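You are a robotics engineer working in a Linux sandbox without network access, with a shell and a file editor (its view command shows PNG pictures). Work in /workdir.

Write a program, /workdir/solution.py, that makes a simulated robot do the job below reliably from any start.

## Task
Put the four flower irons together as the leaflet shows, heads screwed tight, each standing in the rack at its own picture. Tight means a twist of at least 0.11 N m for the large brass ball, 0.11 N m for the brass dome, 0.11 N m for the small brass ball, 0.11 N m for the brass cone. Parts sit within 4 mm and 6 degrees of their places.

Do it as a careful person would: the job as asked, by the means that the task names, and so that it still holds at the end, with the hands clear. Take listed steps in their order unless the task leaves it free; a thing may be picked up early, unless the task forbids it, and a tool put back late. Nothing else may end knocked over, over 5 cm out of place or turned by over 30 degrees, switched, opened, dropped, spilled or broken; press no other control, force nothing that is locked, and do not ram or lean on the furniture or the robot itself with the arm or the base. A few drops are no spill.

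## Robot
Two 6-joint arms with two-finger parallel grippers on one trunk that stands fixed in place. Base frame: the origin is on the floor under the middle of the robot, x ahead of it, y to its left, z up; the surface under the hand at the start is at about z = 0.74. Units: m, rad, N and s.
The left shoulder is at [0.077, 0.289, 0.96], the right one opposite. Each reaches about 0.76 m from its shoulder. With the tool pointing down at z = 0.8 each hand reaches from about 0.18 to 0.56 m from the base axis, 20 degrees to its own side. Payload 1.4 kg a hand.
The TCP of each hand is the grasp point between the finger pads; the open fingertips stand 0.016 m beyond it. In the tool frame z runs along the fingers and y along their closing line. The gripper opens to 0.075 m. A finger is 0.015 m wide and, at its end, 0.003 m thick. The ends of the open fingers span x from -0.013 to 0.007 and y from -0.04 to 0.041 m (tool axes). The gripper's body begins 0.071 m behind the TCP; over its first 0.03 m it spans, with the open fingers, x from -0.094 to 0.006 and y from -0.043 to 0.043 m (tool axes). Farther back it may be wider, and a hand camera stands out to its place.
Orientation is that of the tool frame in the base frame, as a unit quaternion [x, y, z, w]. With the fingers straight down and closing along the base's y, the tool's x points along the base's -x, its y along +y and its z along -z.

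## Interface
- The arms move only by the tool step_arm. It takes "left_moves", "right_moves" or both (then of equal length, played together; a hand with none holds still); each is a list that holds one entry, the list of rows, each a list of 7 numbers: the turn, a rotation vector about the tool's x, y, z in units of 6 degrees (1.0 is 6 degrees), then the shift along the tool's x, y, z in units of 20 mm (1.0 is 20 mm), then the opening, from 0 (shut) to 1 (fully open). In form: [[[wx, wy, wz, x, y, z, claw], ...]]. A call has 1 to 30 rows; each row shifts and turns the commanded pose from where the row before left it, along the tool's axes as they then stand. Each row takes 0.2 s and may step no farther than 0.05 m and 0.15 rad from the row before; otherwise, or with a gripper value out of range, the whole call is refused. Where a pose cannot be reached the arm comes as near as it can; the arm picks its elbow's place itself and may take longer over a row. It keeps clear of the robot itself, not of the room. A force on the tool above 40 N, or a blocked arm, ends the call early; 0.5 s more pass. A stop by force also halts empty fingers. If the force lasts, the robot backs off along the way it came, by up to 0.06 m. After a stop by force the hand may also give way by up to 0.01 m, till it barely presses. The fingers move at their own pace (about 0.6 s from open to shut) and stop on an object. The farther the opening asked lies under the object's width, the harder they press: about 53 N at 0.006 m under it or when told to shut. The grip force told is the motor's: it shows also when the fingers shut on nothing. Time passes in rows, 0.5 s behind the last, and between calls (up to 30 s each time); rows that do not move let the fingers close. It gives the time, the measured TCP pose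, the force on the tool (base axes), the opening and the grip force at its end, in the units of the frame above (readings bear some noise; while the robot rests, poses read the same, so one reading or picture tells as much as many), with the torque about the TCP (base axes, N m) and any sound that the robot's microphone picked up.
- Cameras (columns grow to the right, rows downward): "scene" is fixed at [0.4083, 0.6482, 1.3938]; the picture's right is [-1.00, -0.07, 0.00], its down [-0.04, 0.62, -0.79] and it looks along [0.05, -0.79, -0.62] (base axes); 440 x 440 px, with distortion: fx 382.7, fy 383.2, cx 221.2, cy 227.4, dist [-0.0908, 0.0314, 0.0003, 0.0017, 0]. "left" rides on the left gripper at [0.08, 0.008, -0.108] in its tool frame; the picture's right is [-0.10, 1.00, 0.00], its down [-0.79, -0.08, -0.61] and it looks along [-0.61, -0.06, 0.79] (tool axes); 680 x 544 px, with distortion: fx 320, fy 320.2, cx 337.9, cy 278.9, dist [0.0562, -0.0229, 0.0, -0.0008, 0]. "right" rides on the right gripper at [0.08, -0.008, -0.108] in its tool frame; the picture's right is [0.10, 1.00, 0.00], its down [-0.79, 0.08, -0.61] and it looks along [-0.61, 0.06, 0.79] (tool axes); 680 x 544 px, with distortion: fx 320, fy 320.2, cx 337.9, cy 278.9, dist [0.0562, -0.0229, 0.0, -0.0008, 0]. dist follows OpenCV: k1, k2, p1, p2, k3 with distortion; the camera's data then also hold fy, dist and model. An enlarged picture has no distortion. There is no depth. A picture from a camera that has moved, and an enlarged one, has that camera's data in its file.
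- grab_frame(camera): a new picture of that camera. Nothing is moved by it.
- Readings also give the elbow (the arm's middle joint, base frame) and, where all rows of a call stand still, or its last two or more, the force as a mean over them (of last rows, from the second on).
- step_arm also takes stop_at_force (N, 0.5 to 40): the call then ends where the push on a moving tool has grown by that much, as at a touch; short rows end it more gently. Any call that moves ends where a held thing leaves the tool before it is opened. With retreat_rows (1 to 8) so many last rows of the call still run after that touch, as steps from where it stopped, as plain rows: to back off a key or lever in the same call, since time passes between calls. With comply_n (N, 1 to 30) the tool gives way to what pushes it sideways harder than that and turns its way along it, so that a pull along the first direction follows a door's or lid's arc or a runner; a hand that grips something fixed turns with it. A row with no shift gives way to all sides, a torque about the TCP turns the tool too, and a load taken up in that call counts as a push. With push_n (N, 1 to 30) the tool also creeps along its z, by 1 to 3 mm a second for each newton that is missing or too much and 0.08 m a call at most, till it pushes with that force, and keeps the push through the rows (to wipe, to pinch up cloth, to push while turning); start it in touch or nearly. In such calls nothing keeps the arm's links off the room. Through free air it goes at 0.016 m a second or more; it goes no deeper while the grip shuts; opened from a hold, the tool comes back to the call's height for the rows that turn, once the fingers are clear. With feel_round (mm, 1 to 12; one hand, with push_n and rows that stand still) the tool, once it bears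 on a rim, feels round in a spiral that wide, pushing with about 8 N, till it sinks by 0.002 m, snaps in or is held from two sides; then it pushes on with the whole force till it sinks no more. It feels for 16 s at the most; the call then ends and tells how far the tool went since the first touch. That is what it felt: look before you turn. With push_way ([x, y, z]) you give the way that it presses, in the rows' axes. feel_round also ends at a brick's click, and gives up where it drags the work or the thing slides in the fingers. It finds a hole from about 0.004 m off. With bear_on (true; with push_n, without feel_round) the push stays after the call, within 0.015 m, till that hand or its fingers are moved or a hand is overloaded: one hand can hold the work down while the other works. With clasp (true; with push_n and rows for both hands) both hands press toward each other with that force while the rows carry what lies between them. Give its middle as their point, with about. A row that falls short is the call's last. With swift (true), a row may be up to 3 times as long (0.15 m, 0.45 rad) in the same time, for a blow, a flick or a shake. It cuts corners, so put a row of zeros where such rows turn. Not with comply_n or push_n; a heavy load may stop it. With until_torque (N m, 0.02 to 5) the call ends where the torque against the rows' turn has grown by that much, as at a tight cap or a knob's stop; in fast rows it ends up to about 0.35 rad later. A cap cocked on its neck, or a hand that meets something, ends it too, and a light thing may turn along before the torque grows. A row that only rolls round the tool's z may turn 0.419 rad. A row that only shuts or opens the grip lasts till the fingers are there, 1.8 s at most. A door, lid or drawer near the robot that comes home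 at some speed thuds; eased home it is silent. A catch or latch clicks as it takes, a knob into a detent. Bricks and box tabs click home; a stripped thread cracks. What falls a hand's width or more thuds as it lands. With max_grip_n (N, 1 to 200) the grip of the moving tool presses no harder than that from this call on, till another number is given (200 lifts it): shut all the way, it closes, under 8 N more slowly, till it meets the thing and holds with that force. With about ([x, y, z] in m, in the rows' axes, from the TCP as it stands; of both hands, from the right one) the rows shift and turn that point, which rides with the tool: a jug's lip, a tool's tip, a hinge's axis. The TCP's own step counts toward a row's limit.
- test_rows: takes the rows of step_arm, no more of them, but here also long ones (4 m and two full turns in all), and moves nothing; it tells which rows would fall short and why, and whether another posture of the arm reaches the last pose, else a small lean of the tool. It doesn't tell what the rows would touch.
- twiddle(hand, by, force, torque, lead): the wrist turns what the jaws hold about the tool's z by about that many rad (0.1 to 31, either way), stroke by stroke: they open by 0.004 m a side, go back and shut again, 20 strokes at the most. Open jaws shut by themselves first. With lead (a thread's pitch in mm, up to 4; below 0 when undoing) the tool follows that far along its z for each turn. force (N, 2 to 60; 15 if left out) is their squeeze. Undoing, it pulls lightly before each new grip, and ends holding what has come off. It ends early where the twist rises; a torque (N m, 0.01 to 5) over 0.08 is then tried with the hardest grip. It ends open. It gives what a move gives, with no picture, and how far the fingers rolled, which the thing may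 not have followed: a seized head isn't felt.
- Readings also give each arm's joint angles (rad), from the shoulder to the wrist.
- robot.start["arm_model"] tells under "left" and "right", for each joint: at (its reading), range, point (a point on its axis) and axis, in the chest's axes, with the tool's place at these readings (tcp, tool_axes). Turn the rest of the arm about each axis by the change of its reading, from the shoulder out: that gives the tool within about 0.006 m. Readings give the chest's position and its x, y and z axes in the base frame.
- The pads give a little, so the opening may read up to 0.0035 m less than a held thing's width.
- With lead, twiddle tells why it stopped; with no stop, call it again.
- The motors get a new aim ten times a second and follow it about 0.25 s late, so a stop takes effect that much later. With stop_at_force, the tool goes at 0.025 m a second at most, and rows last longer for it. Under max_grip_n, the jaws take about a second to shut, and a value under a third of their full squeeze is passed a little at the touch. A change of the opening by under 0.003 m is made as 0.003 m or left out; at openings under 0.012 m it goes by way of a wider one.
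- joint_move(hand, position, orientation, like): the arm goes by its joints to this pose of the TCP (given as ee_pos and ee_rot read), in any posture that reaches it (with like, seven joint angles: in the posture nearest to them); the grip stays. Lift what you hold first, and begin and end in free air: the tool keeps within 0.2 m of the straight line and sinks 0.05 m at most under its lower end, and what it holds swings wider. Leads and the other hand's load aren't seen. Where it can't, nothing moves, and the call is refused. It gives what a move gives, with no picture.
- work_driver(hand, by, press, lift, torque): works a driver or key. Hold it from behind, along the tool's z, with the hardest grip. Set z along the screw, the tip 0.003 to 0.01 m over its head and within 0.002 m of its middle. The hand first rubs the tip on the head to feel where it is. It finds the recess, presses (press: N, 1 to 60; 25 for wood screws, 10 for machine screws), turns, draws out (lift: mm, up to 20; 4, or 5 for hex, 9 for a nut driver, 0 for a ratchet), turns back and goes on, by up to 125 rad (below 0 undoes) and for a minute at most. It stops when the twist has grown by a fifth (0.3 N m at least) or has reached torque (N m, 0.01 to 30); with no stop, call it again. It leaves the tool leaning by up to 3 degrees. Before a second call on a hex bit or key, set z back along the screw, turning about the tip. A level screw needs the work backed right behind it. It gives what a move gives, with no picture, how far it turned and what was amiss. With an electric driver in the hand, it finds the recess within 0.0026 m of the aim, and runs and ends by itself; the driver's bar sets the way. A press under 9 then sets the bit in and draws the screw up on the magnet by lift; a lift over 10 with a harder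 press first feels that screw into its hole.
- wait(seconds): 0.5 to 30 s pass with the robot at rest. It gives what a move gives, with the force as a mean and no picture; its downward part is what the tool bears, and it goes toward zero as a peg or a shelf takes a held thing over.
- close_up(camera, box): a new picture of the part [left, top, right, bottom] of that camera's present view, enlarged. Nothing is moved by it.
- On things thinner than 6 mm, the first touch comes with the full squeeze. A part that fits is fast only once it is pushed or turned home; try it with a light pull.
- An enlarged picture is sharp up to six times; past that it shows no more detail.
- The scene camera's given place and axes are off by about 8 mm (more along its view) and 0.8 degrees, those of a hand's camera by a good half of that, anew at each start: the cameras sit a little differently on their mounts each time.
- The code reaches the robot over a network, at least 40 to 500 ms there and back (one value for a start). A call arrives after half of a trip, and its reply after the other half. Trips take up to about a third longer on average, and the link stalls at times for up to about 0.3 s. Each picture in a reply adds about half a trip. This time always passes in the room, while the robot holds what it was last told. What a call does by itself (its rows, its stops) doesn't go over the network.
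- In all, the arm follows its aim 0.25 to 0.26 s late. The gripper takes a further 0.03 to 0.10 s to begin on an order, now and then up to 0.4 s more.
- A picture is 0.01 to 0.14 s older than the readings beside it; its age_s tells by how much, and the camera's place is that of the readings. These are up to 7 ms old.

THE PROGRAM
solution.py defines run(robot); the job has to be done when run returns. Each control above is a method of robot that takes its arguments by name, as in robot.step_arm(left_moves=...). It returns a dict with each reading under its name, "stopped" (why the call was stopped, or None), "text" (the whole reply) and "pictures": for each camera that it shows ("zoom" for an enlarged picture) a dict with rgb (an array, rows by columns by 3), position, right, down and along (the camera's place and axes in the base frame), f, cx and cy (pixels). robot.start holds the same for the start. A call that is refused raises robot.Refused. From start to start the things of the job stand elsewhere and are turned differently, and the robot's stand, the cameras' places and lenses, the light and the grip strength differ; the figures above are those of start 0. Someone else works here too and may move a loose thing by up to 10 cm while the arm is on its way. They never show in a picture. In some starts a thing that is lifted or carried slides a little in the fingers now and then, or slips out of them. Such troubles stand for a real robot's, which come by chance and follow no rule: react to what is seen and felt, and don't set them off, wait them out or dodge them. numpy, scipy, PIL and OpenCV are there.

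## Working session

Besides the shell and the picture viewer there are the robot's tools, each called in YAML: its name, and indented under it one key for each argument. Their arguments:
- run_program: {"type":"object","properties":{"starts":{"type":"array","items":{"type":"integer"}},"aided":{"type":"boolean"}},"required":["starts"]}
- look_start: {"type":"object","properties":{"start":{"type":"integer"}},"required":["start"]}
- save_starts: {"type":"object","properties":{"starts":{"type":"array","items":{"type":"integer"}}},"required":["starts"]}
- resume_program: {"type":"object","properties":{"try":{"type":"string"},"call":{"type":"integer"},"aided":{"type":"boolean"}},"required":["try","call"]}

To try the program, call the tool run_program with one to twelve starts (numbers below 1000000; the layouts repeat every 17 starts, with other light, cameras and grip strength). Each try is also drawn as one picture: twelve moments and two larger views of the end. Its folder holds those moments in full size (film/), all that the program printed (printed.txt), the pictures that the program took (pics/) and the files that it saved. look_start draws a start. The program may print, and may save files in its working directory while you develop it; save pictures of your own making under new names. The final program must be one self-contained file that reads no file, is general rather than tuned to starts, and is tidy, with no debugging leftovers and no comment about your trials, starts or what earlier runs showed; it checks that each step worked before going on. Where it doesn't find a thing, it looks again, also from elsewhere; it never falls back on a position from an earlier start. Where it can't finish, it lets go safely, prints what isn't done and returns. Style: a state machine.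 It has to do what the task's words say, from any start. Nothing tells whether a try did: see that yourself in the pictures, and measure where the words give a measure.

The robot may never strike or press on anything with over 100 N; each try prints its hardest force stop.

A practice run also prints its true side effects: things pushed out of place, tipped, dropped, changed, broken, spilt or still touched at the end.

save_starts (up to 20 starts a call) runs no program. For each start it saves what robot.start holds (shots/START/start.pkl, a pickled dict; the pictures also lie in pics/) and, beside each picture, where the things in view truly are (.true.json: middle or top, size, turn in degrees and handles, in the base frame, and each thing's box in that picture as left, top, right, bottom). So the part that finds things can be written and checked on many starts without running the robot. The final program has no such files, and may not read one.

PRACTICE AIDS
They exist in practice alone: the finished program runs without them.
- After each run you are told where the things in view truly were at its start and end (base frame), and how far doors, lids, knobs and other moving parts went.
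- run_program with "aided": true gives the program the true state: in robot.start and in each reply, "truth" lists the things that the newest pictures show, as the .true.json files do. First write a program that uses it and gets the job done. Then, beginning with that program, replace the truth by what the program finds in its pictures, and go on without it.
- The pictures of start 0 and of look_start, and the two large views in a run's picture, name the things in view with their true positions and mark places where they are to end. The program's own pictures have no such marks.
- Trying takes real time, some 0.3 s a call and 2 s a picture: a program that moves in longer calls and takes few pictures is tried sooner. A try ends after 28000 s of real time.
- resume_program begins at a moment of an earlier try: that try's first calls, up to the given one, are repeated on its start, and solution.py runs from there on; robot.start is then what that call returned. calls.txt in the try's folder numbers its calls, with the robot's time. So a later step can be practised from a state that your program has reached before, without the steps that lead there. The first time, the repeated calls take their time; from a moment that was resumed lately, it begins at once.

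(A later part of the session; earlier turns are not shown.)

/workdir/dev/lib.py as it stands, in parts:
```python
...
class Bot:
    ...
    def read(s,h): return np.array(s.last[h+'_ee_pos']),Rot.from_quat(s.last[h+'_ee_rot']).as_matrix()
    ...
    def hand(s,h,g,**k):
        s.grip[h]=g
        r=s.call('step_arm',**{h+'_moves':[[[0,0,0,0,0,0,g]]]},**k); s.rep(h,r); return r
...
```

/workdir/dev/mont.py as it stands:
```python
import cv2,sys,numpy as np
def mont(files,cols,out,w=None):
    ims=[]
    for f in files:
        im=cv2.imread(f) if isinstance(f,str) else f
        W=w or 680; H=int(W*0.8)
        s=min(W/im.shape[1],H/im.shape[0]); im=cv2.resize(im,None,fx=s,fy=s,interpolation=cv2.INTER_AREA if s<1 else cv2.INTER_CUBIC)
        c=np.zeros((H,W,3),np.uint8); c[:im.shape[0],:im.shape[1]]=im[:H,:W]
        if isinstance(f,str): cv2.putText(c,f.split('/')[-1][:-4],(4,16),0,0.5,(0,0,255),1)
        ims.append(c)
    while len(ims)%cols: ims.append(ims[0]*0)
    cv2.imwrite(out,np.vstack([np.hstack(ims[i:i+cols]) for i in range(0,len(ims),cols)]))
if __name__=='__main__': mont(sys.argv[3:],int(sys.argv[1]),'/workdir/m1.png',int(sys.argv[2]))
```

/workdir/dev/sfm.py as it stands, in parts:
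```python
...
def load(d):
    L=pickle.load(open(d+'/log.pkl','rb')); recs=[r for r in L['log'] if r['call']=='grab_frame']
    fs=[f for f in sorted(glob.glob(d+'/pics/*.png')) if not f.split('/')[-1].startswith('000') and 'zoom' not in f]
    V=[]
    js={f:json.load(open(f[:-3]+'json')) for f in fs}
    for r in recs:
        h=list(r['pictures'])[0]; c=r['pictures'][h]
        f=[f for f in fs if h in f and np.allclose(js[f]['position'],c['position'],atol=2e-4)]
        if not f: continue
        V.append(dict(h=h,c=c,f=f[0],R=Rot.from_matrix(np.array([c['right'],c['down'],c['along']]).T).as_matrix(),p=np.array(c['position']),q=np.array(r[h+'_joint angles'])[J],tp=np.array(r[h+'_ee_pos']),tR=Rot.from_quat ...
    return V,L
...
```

```bash
mkdir -p /workdir/src; cd /workdir/src; cat > a_geometry.py <<'E'
import cv2
import numpy as np
from scipy.spatial.transform import Rotation

MM = 0.001
DEG = np.pi / 180
EX, EY, UP = np.eye(3)
TABLE_Z = 0.74
HANDS = ("left", "right")


# ---------------------------------------------------------------- geometry

def unit(v):
    v = np.asarray(v, float)
    return v / np.maximum(np.linalg.norm(v, axis=-1, keepdims=True), 1e-12)


def norm(v):
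    return float(np.linalg.norm(v))


def flat(v):
    return np.array([v[0], v[1], 0.0])


def heading(v):
    return float(np.arctan2(v[1], v[0]))


def wrap(angle):
    return (angle + np.pi) % (2 * np.pi) - np.pi


def angle_between(a, b):
    return float(np.arccos(np.clip(unit(a) @ unit(b), -1, 1)))


def rot(vector):
    return cv2.Rodrigues(np.asarray(vector, float))[0]


def rotvec(matrix):
    return Rotation.from_matrix(matrix).as_rotvec()


def turning(a, b):
    """The smallest rotation that takes direction a to direction b."""
    axis = np.cross(unit(a), unit(b))
    if norm(axis) < 1e-9:
        axis = np.cross(a, EX if abs(a[0]) < 0.9 else EY)
    return rot(unit(axis) * angle_between(a, b))


class Pose:
    """A rigid placement: axes R (as columns) and origin p."""

    def __init__(self, R=None, p=(0, 0, 0)):
        self.R = np.eye(3) if R is None else np.asarray(R, float)
        self.p = np.asarray(p, float)

    def __matmul__(self, other):
        return Pose(self.R @ other.R, self.R @ other.p + self.p)

    @property
    def axis(self):
        return self.R[:, 2]

    def inv(self):
        return Pose(self.R.T, -self.R.T @ self.p)

    def at(self, points):
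        return np.asarray(points, float) @ self.R.T + self.p

    def local(self, points):
        return (np.asarray(points, float) - self.p) @ self.R

    def shifted(self, shift):
        return Pose(self.R, self.p + shift)

    def turned(self, R, about):
        return Pose(R @ self.R, about + R @ (self.p - about))

    def nudged(self, twist):
        """Moved by a twist: a shift, then a rotation vector about the origin."""
        return Pose(rot(twist[3:]) @ self.R, self.p + twist[:3])

    def minus(self, other):
        return np.r_[self.p - other.p, rotvec(self.R @ other.R.T)]

    def towards(self, other, share):
        return self.nudged(other.minus(self) * share)


def along(point, axis):
    """The pose of a round part with its foot at point and its z along axis."""
    return Pose(turning(UP, axis), point)


def hand_axes(azimuth, pitch, roll=0.0):
    """Tool axes: pointing down, pitched outward, turned to azimuth, rolled."""
    return rot(UP * azimuth) @ rot(-EY * pitch) @ np.diag([-1.0, 1, -1]) @ rot(UP * roll)
E
cat > b_vision.py <<'E'


# ---------------------------------------------------------------- pictures

BINS = 16


def log_colours(rgb, blur):
    """Log brightness, red against blue, and green against both."""
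    r, g, b = cv2.split(np.log(cv2.GaussianBlur(rgb.astype(np.float32), (0, 0), blur) + 4))
    return cv2.merge([(r + g + b) / 3, r - b, g - (r + b) / 2])


def sample(image, uv, border=cv2.BORDER_REPLICATE):
    uv = np.asarray(uv, np.float32)
    if uv.ndim == 2:
        return sample(image, uv[:, None], border)[:, 0]
    return cv2.remap(image, uv[..., 0], uv[..., 1], cv2.INTER_LINEAR, borderMode=border)


class Picture:
    """An undistorted picture with its camera, colours taken against the table's tint."""

    def __init__(self, data, tint, box=None):
        rgb = np.ascontiguousarray(data["rgb"])
        self.f, self.centre = float(data["f"]), np.array([data["cx"], data["cy"]], float)
        if "dist" in data:
            lens = np.array([[self.f, 0, data["cx"]], [0, data["fy"], data["cy"]], [0, 0, 1]])
            ideal = np.array([[self.f, 0, data["cx"]], [0, self.f, data["cy"]], [0, 0, 1]])
            maps = cv2.initUndistortRectifyMap(lens, np.array(data["dist"], float), None, ideal,
                                               rgb.shape[1::-1], cv2.CV_32FC1)
            rgb = cv2.remap(rgb, *maps, cv2.INTER_LINEAR, borderMode=cv2.BORDER_REPLICATE)
        axes = np.array([data["right"], data["down"], data["along"]], float).T
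        self.told = Pose(Rotation.from_matrix(axes).as_matrix(), data["position"])
        self.pose = self.told
        self.rgb = rgb
        self.size = np.array(rgb.shape[1::-1])
        self.colours = log_colours(rgb, 0.9) - np.float32([0, *tint])
        self.hidden = np.zeros(rgb.shape[:2], np.uint8)
        self._stuff, self._fields, self._edges = {}, {}, None

    def project(self, points):
        local = self.pose.local(points)
        return local[..., :2] / np.maximum(local[..., 2:], 1e-3) * self.f + self.centre

    def rays(self, uv):
        xy = (np.asarray(uv, float) - self.centre) / self.f
        return unit(np.concatenate([xy, np.ones_like(xy[..., :1])], -1) @ self.pose.R.T)

    def on_level(self, uv, z):
        ray = self.rays(uv)
        return self.pose.p + ray * (z - self.pose.p[2]) / np.minimum(ray[..., 2:], -1e-3)

    def shows(self, points, margin=3):
        """Which points lie in the picture and are not behind the hand."""
        uv = self.project(points)
        inside = np.all((uv > margin) & (uv < self.size - 1 - margin), -1)
        col, row = np.moveaxis(np.clip(uv, 0, self.size - 1).astype(int), -1, 0)
        return inside & (self.pose.local(points)[..., 2] > 0.02) & (self.hidden[row, col] == 0)

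    def stuff(self, name):
        """How well each pixel's colour fits a material, from 0 to 1."""
        if name not in self._stuff:
            _, warm, green = cv2.split(cv2.GaussianBlur(self.colours, (0, 0), 1.2))
            yellow = green - 0.05 * warm

            def above(value, low, high):
                return np.clip((value - low) / (high - low), 0, 1)

            not_leaf = above(-green + 0.3 * warm, -0.12, -0.04)
            self._stuff[name] = {
                "wood": lambda: above(warm, 0.15, 0.32) * above(-yellow, -0.10, -0.06) * above(yellow, -0.12, -0.06),
                "brass": lambda: above(warm, 0.25, 0.45) * above(yellow, 0.04, 0.075) * not_leaf,
                "warm": lambda: above(warm, 0.15, 0.32) * above(yellow, -0.12, -0.06) * not_leaf,
                "grey": lambda: above(-warm, -0.40, -0.22),
                "any": lambda: np.ones_like(warm),
            }[name]().astype(np.float32)
        return self._stuff[name]

    def edges(self):
        """Edge pixels: their places, normals and strengths."""
        if self._edges is None:
            image = cv2.GaussianBlur(self.colours, (0, 0), 0.7) * np.float32([1, 0.8, 1.5])
            gx, gy = (cv2.Sobel(image, -1, *order, scale=0.125) for order in ((1, 0), (0, 1)))
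            xx, yy, xy = (gx * gx).sum(2), (gy * gy).sum(2), (gx * gy).sum(2)
            strength = np.sqrt((xx + yy + np.hypot(xx - yy, 2 * xy)) / 2)
            self.grain = max(float(np.percentile(strength, 35)), 0.002)
            rows, cols = np.nonzero(strength > 2.6 * self.grain)
            turn = np.arctan2(2 * xy[rows, cols], (xx - yy)[rows, cols]) / 2
            uv, normal = np.c_[cols, rows], np.c_[np.cos(turn), np.sin(turn)]
            pad = np.pad(strength, 1)

            def beside(sign):
                col, row = np.rint(uv + 1 + sign * normal).astype(int).T
                return pad[row, col]

            here = strength[rows, cols]
            ridge = (here >= beside(1)) & (here >= beside(-1))
            self._edges = uv[ridge], normal[ridge], here[ridge]
        return self._edges

    def field(self, material):
        """For each direction of the outward normal, the distance to a material's nearest edge."""
        if material not in self._fields:
            uv, normal, _ = self.edges()
            uv, normal = np.r_[uv, uv], np.r_[normal, -normal]
            inner = np.clip(np.rint(uv - 3 * normal), 0, self.size - 1).astype(int)
            keep = self.stuff(material)[inner[:, 1], inner[:, 0]] > 0.5
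            uv, turn = uv[keep], np.arctan2(normal[keep, 1], normal[keep, 0])
            layers = []
            for k in range(BINS):
                free = np.ones(self.hidden.shape, np.uint8)
                col, row = uv[np.abs(wrap(turn - 2 * np.pi * k / BINS)) < 20 * DEG].T
                free[row, col] = 0
                layers.append(np.minimum(cv2.distanceTransform(free, cv2.DIST_L2, 3), 250).astype(np.uint8))
            self._fields[material] = np.array(layers)
        return self._fields[material]


# ---------------------------------------------------------------- shapes

class Outline:
    """Edge points of a shape as a camera sees them, each with a normal across its sight line."""

    def __init__(self, points, normals, material, contrast=0, weight=1.0):
        count = len(points)
        self.points, self.normals = np.reshape(points, (count, 3)), np.reshape(normals, (count, 3))
        self.material = np.broadcast_to(material, count)
        self.contrast = np.broadcast_to(contrast, count)
        self.weight = np.broadcast_to(weight, count)

    def parts(self):
        return self.points, self.normals, self.material, self.contrast, self.weight

    def __len__(self):
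        return len(self.points)

    def __getitem__(self, pick):
        return Outline(*(part[pick] for part in self.parts()))

    def __add__(self, other):
        return Outline(*(np.concatenate(pair) for pair in zip(self.parts(), other.parts())))

    def placed(self, pose):
        return Outline(pose.at(self.points), self.normals @ pose.R.T, *self.parts()[2:])


def crease(points, tangents, outward, eye, *looks):
    """The outline of a sharp edge, its normals turned to the outward side."""
    normals = unit(np.cross(points - eye, tangents))
    flip = np.where((normals * outward).sum(-1, keepdims=True) < 0, -1, 1)
    return Outline(points, normals * flip, *looks)


def circle(centre, radius, eye, step, side, *looks):
    turn = np.linspace(0, 2 * np.pi, max(12, int(2 * np.pi * radius / step)), endpoint=False)
    radial = np.c_[np.cos(turn), np.sin(turn), 0 * turn]
    return crease(centre + radius * radial, np.cross(UP, radial), side * radial, eye, *looks)


def segment(a, b, outward, eye, step, *looks):
    a, b = np.asarray(a, float), np.asarray(b, float)
    share = np.linspace(0, 1, max(2, int(norm(b - a) / step)) + 2)[1:-1, None]
    return crease(a + share * (b - a), unit(b - a), np.asarray(outward, float), eye, *looks)


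def arc(centre, width, height, start, end):
    """Profile points (radius, height) on an ellipse, by angle from its lowest point."""
    turn = np.linspace(start, end, 25) * DEG
    return list(zip(width * np.sin(turn), centre - height * np.cos(turn)))


class Turned:
    """A round part, given by its profile (radius, height; mm) and the rims that show as edges."""

    def __init__(self, profile, rims, material, bore=None):
        self.profile = np.array(profile, float) * MM
        self.rims = np.array(rims, float) * MM
        self.material, self.bore = material, bore
        self.length, self.radius = self.profile[:, 1].max(), self.profile[:, 0].max()
        self.middle = UP * self.length / 2
        run = np.r_[0, np.cumsum(np.linalg.norm(np.diff(self.profile, axis=0), axis=1))]
        stations = np.arange(0.1 * MM, run[-1], 0.25 * MM)
        self.r, self.s = (np.interp(stations, run, column) for column in self.profile.T)
        slope = unit(np.diff(self.profile, axis=0))[np.searchsorted(run, stations) - 1]
        self.nr, self.ns = slope[:, 1], -slope[:, 0]

    def radius_at(self, s):
        return np.interp(s, self.profile[:, 1], self.profile[:, 0], left=-1, right=-1)

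    def material_at(self, s):
        return np.full(len(s), self.material)

    def covers(self, points, eye, start=0.8 * MM):
        """Which points (in the part's frame) the part hides from the eye."""
        far = np.linalg.norm(points - self.middle, axis=1)
        near = np.maximum(far - np.hypot(self.length / 2, self.radius), start)
        share = np.linspace(0, 1, 40) ** 1.5
        reach = near[:, None] + share * (far + np.hypot(self.length / 2, self.radius) - near)[:, None]
        probes = points[:, None] + unit(eye - points)[:, None] * reach[..., None]
        depth = self.radius_at(probes[..., 2]) - np.hypot(probes[..., 0], probes[..., 1])
        return (depth > 0.1 * MM).any(1)

    def outline(self, eye, step):
        out, bearing = max(np.hypot(eye[0], eye[1]), 1e-6), heading(eye)
        lean = self.nr * self.r - self.ns * (eye[2] - self.s)
        ring = np.linspace(0, np.pi, 40)
        facing = self.nr[:, None] * out * np.cos(ring) - lean[:, None]
        smooth = (self.nr[1:] * self.nr[:-1] + self.ns[1:] * self.ns[:-1]) > 0.95
        rows, cols = np.nonzero((facing[1:] * facing[:-1] < 0) & smooth[:, None])
        grazed = np.flatnonzero(np.abs(lean) < np.abs(self.nr) * out)
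        turn = np.r_[np.arccos(lean[grazed] / (self.nr[grazed] * out)), ring[cols]]
        rows = np.tile(np.r_[grazed, rows], 2)
        turn = bearing + np.r_[turn, -turn]
        radial = np.c_[np.cos(turn), np.sin(turn), 0 * turn]
        points = radial * self.r[rows, None] + UP * self.s[rows, None]
        normals = radial * self.nr[rows, None] + UP * self.ns[rows, None]
        sight = unit(points - eye)
        normals = unit(normals - sight * (normals * sight).sum(1, keepdims=True))
        edge = Outline(points, normals, self.material_at(points[:, 2]))
        for radius, height in self.rims:
            rim = circle(UP * height, radius, eye, step / 2, 1, self.material_at(np.array([height]))[0])
            inward = self.covers(rim.points + 0.5 * MM * rim.normals, eye, 0)
            inward |= self.covers(rim.points + 0.5 * MM * rim.normals + 0.02 * unit(rim.points - eye), eye)
            edge += Outline(rim.points, rim.normals, rim.material, 0, np.where(inward, 0.4, 1.0))
        sight = unit(self.middle - eye)
        across = unit(np.cross(sight, UP + 1e-3 * EX))
        cells = np.floor((edge.points - eye) @ np.c_[across, np.cross(sight, across)] / step)
        edge = edge[np.unique(np.c_[cells, np.round(edge.normals)], axis=0, return_index=True)[1]]
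        edge = edge[~self.covers(edge.points, eye)]
        if self.bore and (eye[2] - self.bore[1] * MM) * (self.bore[1] * MM - self.middle[2]) > 0:
            edge += circle(UP * self.bore[1] * MM, self.bore[0] * MM, eye, step, -1, self.material, 0, 0.4)
        return edge


class Rack:
    """The rack: x along its row of holes, the pictures on its -y side, z up from the table."""

    HALF, TOP = np.array([0.145, 0.030]), 0.048
    PLATE_HALF, PLATE_TOP = np.array([0.150, 0.045]), 0.006
    HOLES_X, HOLE_RADIUS = (-0.105, -0.035, 0.035, 0.105), 0.012
    middle, radius = UP * 0.03, 0.15

    def covers(self, points, eye, start=1.5 * MM):
        way = unit(eye - points)
        way[np.abs(way) < 1e-9] = 1e-9
        low = (np.r_[-self.HALF, self.PLATE_TOP] + 0.3 * MM - points) / way
        high = (np.r_[self.HALF, self.TOP] - 0.3 * MM - points) / way
        enter, leave = np.minimum(low, high).max(1), np.maximum(low, high).min(1)
        return (leave > enter) & (leave > start)

    def outline(self, eye, step):
        edge = Outline(np.zeros((0, 3)), np.zeros((0, 3)), "wood")
        for x in self.HOLES_X:
            edge += circle(np.array([x, 0, self.TOP]), self.HOLE_RADIUS, eye, step * 0.6, -1, "wood", -1)
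        for out in (EX, EY, -EX, -EY):
            side = np.cross(UP, out)
            for half, top, foot, looks in ((self.HALF, self.TOP, self.PLATE_TOP, ("wood", 0)),
                                           (self.PLATE_HALF, self.PLATE_TOP, 0, ("grey", 1))):
                a, b = (out - side) * np.r_[half, 0], (out + side) * np.r_[half, 0]
                if (eye - a) @ out < 0:
                    edge += segment(a + UP * top, b + UP * top, out, eye, step, *looks)
                elif out @ EX or foot == 0:
                    edge += segment(a + UP * foot, b + UP * foot, out - UP, eye, step, *looks)
                if foot and ((eye - b) @ out < 0) != ((eye - b) @ side < 0):
                    edge += segment(b + UP * foot, b + UP * top, out + side, eye, step, *looks)
        return edge[~self.covers(edge.points, eye)]


# ---------------------------------------------------------------- fitting shapes to pictures

def spread(shift, turn, axes=np.eye(3)):
    """A pose's covariance from its standard errors along and about the given axes."""
    both = np.kron(np.eye(2), axes)
    return both @ np.diag(np.r_[np.broadcast_to(shift, 3), np.broadcast_to(turn, 3)] ** 2) @ both.T


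class Sight:
    """A shape's outline in one picture, and how it moves there when the shape's pose changes."""

    def __init__(self, picture, shape, pose, pivot, in_front, spacing=5):
        eye = picture.pose.p
        step = max(spacing * norm(pose.at(shape.middle) - eye) / picture.f, shape.radius / 60)
        edge = shape.outline(pose.local(eye), step).placed(pose)
        self.whole = max(edge.weight.sum(), 1)
        edge = edge[picture.shows(edge.points)]
        for other, place in in_front:
            for rim in (-1.0 * MM, 1.0 * MM):
                edge = edge[~other.covers(place.local(edge.points + rim * edge.normals), place.local(eye))]
        self.picture, self.edge = picture, edge
        local = picture.pose.local(edge.points)
        self.uv = picture.project(edge.points)
        self.normal = unit((edge.normals @ picture.pose.R)[:, :2])
        lens = np.zeros((len(edge), 2, 3))
        lens[:, 0, 0] = lens[:, 1, 1] = 1
        lens[:, :, 2] = -local[:, :2] / local[:, 2:]
        lens = (lens * picture.f / local[:, 2, None, None]) @ picture.pose.R.T
        self.flow = np.concatenate([lens, np.cross((edge.points - pivot)[:, None], lens)], 2)
        self.slope = np.einsum("na,nak->nk", self.normal, self.flow)

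    def match(self, twists, blur):
        """How well the outline meets the picture's edges after each twist."""
        uv = self.uv + np.einsum("nak,mk->mna", self.flow, twists, optimize=True)
        col, row = np.moveaxis(np.clip(uv + 0.5, 0, self.picture.size - 1).astype(int), -1, 0)
        layer = np.rint(np.arctan2(self.normal[:, 1], self.normal[:, 0]) * BINS / 2 / np.pi).astype(int) % BINS
        worth = np.exp(-0.5 * (np.arange(256) / blur) ** 2)
        total = np.zeros(len(twists))
        for material in set(self.edge.material):
            pick = self.edge.material == material
            gaps = self.picture.field(material)[layer[pick], row[:, pick], col[:, pick]]
            total += worth[gaps] @ self.edge.weight[pick]
        return total

    def offsets(self, reach):
        """How far along its normal each point's edge lies (pixels), and whether one was found."""
        picture, count = self.picture, len(self.uv)
        picture.edges()
        span = np.arange(-reach - 1.5, reach + 1.6, 0.5)
        line = self.uv[:, None] + span[:, None] * self.normal[:, None]
        tangent = self.normal[:, None, ::-1] * [1, -1]
        colours = sum(sample(picture.colours, line + k * tangent) for k in (-1.5, 0, 1.5)) / 3
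        light = np.exp(colours[..., :1] + np.stack([colours[..., 1] / 2, colours[..., 2], -colours[..., 1] / 2], -1))
        change = (light[:, 4:] - light[:, :-4]) / (2 * light.mean((1, 2)))[:, None, None]
        grey = change.mean(2)
        strength = np.sqrt(grey ** 2 + 4 * change.var(2))
        left, here, right = strength[:, :-2], strength[:, 1:-1], strength[:, 2:]
        place = span[3:-3] + 0.25 * (left - right) / np.minimum(left - 2 * here + right, -1e-9)
        good = (here >= left) & (here > right) & (here > 1.6 * picture.grain)
        good &= self.edge.contrast[:, None] * grey[:, 1:-1] >= 0
        for material in set(self.edge.material):
            pick = self.edge.material == material
            inner = line[pick, 3:-3] - 3 * self.normal[pick, None]
            good[pick] &= sample(picture.stuff(material), inner) > 0.4
        merit = good * np.sqrt(here) * np.exp(-0.5 * (span[3:-3] / (0.6 * reach)) ** 2)
        best = merit.argmax(1)
        return np.clip(place[np.arange(count), best], -reach, reach), good.any(1)


class Fit:
    """Where a shape was found, how surely, and how much of its outline bears that out."""

    def __init__(self, pose, information, support, seen):
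        self.pose, self.information, self.support, self.seen = pose, information, support, seen


def search(sights, covariance, tries=1500):
    """The twist, within the given uncertainty, that best lays the outlines on the edges."""
    random = np.random.default_rng(0)
    values, vectors = np.linalg.eigh(covariance)
    root = vectors * np.sqrt(np.maximum(values, 0))
    flow = np.concatenate([sight.flow for sight in sights]) @ root
    gains, modes = np.linalg.eigh(np.einsum("nak,nal->kl", flow, flow) / len(flow))
    root, gains = root @ modes, np.sqrt(np.maximum(gains, 1e-12))
    total = sum(sight.edge.weight.sum() for sight in sights)
    blur = np.clip(gains.max() / 4, 1.5, 8)
    guesses = np.r_[np.zeros((1, 6)), 1.3 * random.normal(size=(tries, 6))]
    while True:
        merit = sum(sight.match(guesses @ root.T, blur) for sight in sights) / total
        merit -= 0.004 * (guesses ** 2).sum(1)
        best = guesses[np.argsort(-merit)[:24]]
        if blur <= 1.0:
            return root @ best[0]
        jitter = np.minimum(0.8 * blur / gains, 0.6) * random.normal(size=(600, 6))
        guesses = np.r_[best, np.tile(best, (25, 1)) + jitter * random.uniform(0.2, 1, (600, 1))]
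        blur *= 0.75


def fit(shape, guess, covariance, pictures, in_front=(), tries=1500):
    """Fit a shape to pictures, starting from a guess whose covariance is about the shape's middle."""
    centre = Pose(p=shape.middle)
    prior = pose = guess @ centre
    stiffness = np.linalg.inv(covariance + 1e-12 * np.eye(6))

    def look(spacing):
        sights = [Sight(picture, shape, pose @ centre.inv(), pose.p, in_front, spacing) for picture in pictures]
        return [sight for sight in sights if len(sight.edge) >= 8]

    if tries and look(8):
        pose = pose.nudged(search(look(8), covariance, tries))
    result = Fit(guess, np.zeros((6, 6)), 0.0, 0.0)
    for reach in (6, 5, 4, 3, 3):
        sights = look(4)
        if not sights:
            break
        gap, found = (np.concatenate(part) for part in zip(*(sight.offsets(reach) for sight in sights)))
        slope = np.concatenate([sight.slope for sight in sights])
        weight = np.concatenate([sight.edge.weight for sight in sights])
        twist = np.zeros(6)
        for _ in range(4):
            miss = gap - slope @ twist
            trust = found * weight / (1 + (miss / (0.3 * reach)) ** 2) * min(1, 40 / len(gap))
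            information = (slope.T * trust) @ slope / 0.6 ** 2
            pull = (slope.T * trust) @ gap / 0.6 ** 2 - stiffness @ pose.minus(prior)
            twist = np.linalg.solve(information + stiffness, pull)
        pose = pose.nudged(twist)
        support = weight @ (found & (np.abs(gap - slope @ twist) < 1.5)) / weight.sum()
        result = Fit(pose @ centre.inv(), information, support, weight.sum() / sum(s.whole for s in sights))
    return result
E
cd /workdir; cat > dev/src.py <<'E'
import glob,sys,json,pickle
def text(upto='z'): return ''.join(open(f).read() for f in sorted(glob.glob('/workdir/src/*.py')) if f.split('/')[-1][0]<=upto)
for f in sorted(glob.glob('/workdir/src/*.py')): exec(compile(open(f).read(),f,'exec'),globals())
np.set_printoptions(precision=4,suppress=True,linewidth=200)
def loadpic(f,tint=(0.17,0.03)):
    d=json.load(open(f[:-3]+'json')); d['rgb']=cv2.imread(f)[...,::-1]; return Picture(d,tint)
def tint_of(f):
    c=log_colours(cv2.imread(f)[...,::-1],1)[440:520,200:480].reshape(-1,3); return np.median(c,0)[1:]+[0.13,0.035]
def overlay(pic,items,crop=None,scale=1,in_front=()):
    im=cv2.resize(np.ascontiguousarray(pic.rgb[...,::-1]),None,fx=scale,fy=scale,interpolation=cv2.INTER_CUBIC); U=[]
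    for shape,pose in items:
        s=Sight(pic,shape,pose,pose.p,in_front,4)
        if len(s.uv)==0: continue
        g,ok=s.offsets(3); U.append(s.uv)
        for u,o,gg in zip(s.uv,ok,g): cv2.circle(im,tuple(int(x) for x in ((u+0.5)*scale-0.5)*16),12,(0,255,0) if o and abs(gg)<1.5 else (0,0,255),-1,cv2.LINE_AA,4)
    if crop and U:
        U=np.vstack(U)*scale; a=np.maximum(U.min(0)-crop,0).astype(int); b=(U.max(0)+crop).astype(int); im=im[a[1]:b[1],a[0]:b[0]]
    return im
from mont import mont
E
cat > dev/t_rack.py <<'E'
import sys,time; sys.path.insert(0,'/workdir/dev')
from src import *
d='runs/006_start0'
V=pickle.load(open(d+'/sfm.pkl','rb'))[0]
ims=[]; R=Rack(); P=Pose(rot(UP*-89*DEG),[0.597,-0.013,0.74])
for v in V[::6]:
    pic=loadpic(v['f'],tint_of(v['f']))
    pic.hidden[:]=cv2.dilate(((pic.colours[...,0]<np.median(pic.colours[440:520,200:480,0])+0.4)&(pic.colours[...,1]<0)).astype(np.uint8)*(np.arange(544)>230)[:,None].astype(np.uint8),np.ones((5,5)))*0
    t=time.time(); F=fit(R,P,spread(0.012,3*DEG),[pic],tries=3000)
    cam=P@F.pose.inv()@pic.pose
    s=Pose(v['Rt'],v['pt'])@cam.inv()@P
    print(round(time.time()-t,2),round(F.support,2),round(F.seen,2),(s.p*1000).round(1),(rotvec(s.R@P.R.T)/DEG).round(2))
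    ims.append(overlay(pic,[(R,F.pose)],20,2))
mont(ims,3,'m1.png',500)
E
python3 dev/t_rack.py
```

```text
0.18 0.93 1.0 [597.1  -5.2 738. ] [-0.66  1.31  1.23]
0.17 0.34 1.0 [604.5  -4.4 729.3] [-4.01  2.08 -1.71]
0.17 0.75 1.0 [598.7  -0.9 737.4] [0.05 0.06 2.57]
0.16 0.91 1.0 [596.6  -5.1 738.2] [-0.65  1.59  1.48]
0.18 0.91 1.0 [598.4  -1.8 737. ] [0.23 0.08 2.51]
0.17 0.93 0.73 [598.3  -5.4 737. ] [-0.52  0.53  1.59]
0.17 0.97 1.0 [597.7  -8.7 736.4] [-0.71 -0.34  1.64]
0.16 0.88 1.0 [597.7  -5.4 736.8] [-0.85  0.95  1.32]
0.17 0.77 1.0 [597.2  -5.4 738.1] [-0.41  1.25  1.92]
0.17 0.82 1.0 [598.2  -6.2 736.3] [-0.84 -0.31  1.74]
0.18 0.93 1.0 [596.5  -5.3 738.1] [-0.54  1.27  1.48]
0.17 0.95 0.9 [596.8  -5.2 738. ] [-0.32  0.88  1.69]
```

View /workdir/m1.png

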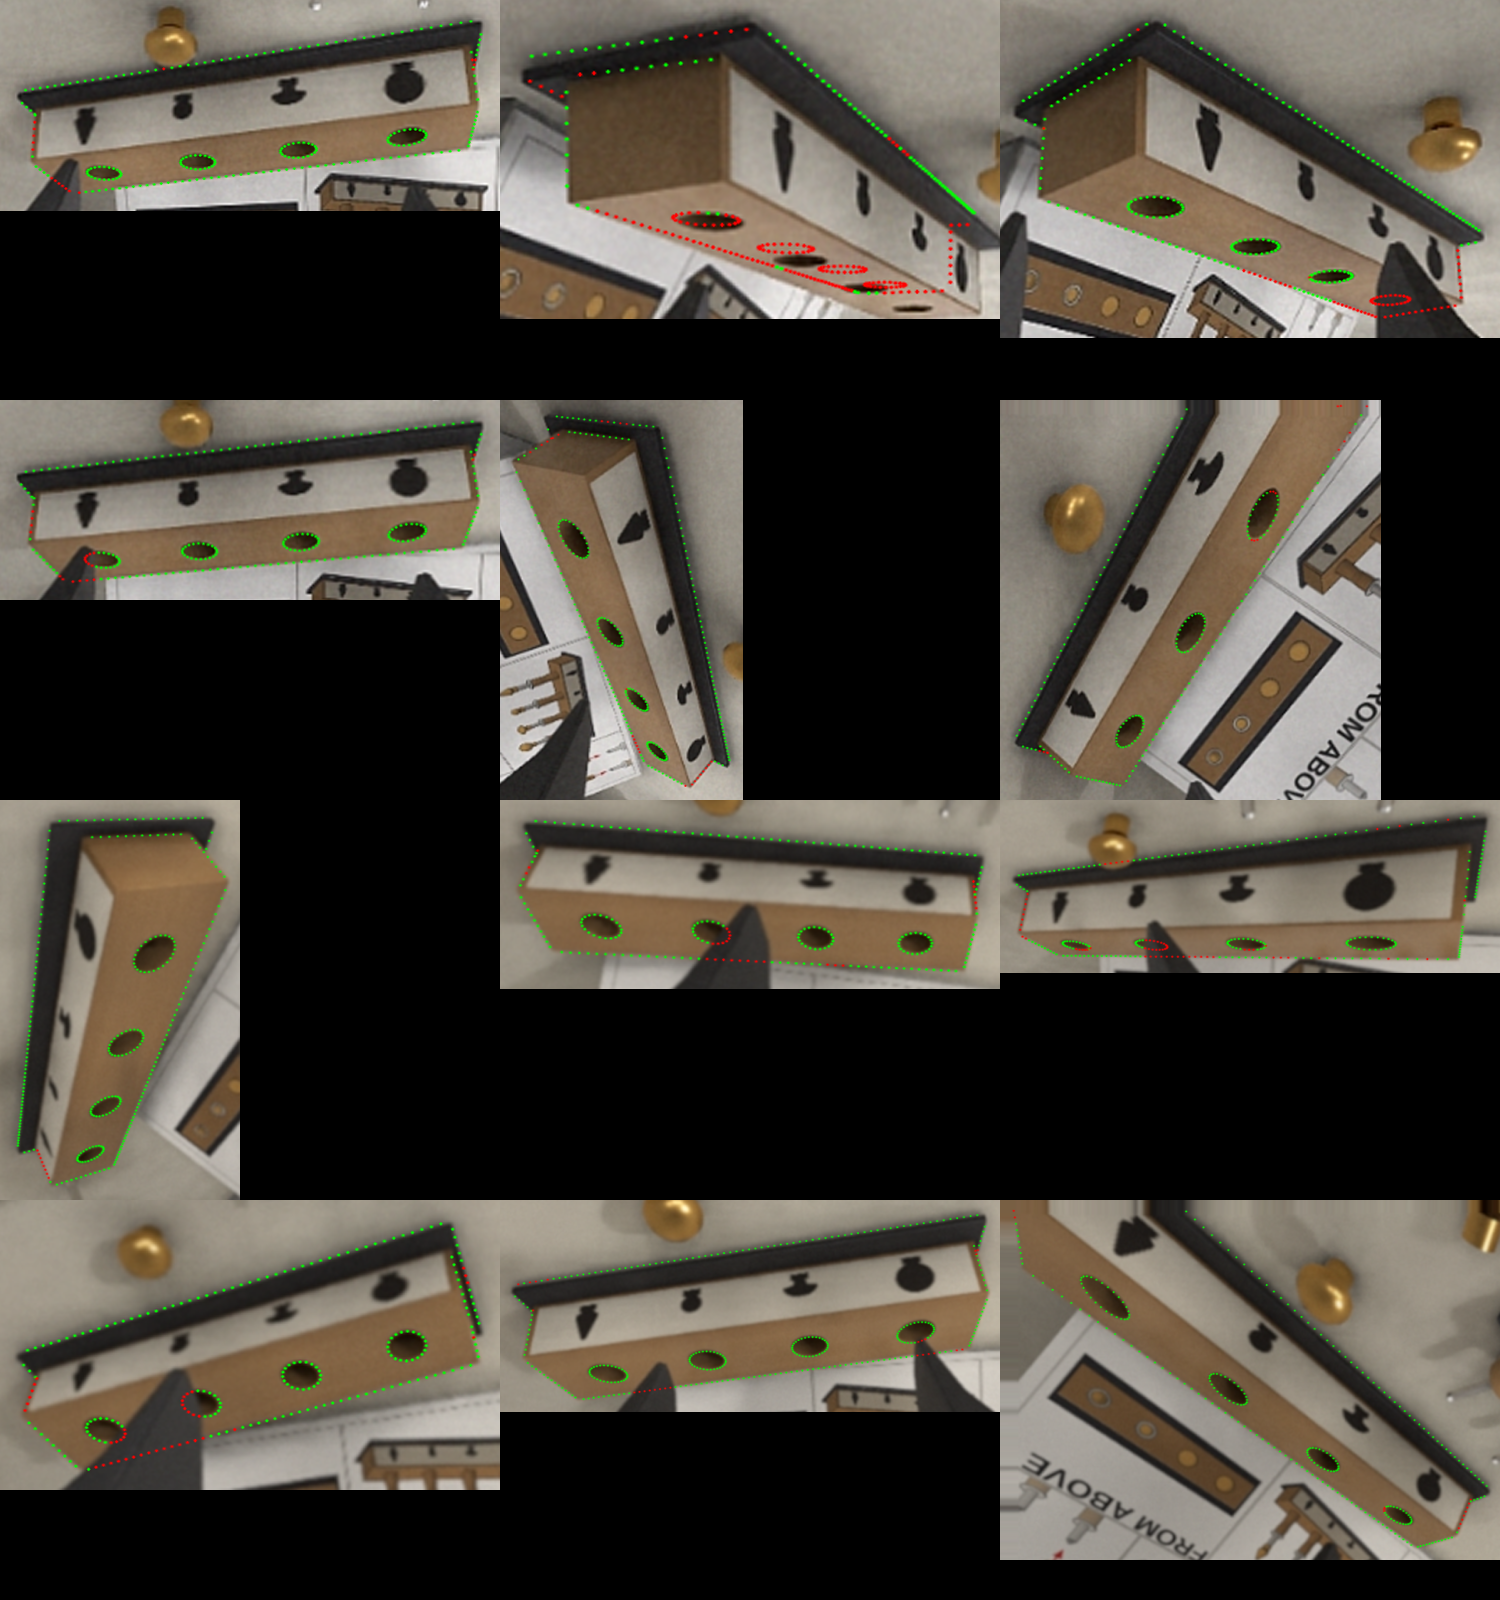

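```bash
cd /workdir; python3 - <<'E'
import sys; sys.path.insert(0,'dev')
from src import *
ims=[]
for s in (0,3,6,9,11,14):
  for h in ('left','right'):
    im=cv2.imread(f'shots/{s}/pics/000_{h}.png')[200:330,170:510]; ims.append(cv2.resize(im,None,fx=1.45,fy=1.45))
a=np.vstack([np.hstack(ims[i:i+3]) for i in range(0,12,3)])
b=np.hstack([cv2.resize(np.clip(cv2.imread(f'runs/005_start0/pics/{n}_zoom.png')[250:,x:x+370]*1.6,0,255).astype(np.uint8),None,fx=2,fy=2) for n,x in (('042',80),('046',60))])
cv2.imwrite('m1.png',np.vstack([a,b[:,:a.shape[1]]]))
E
```

```text
(no output)
```

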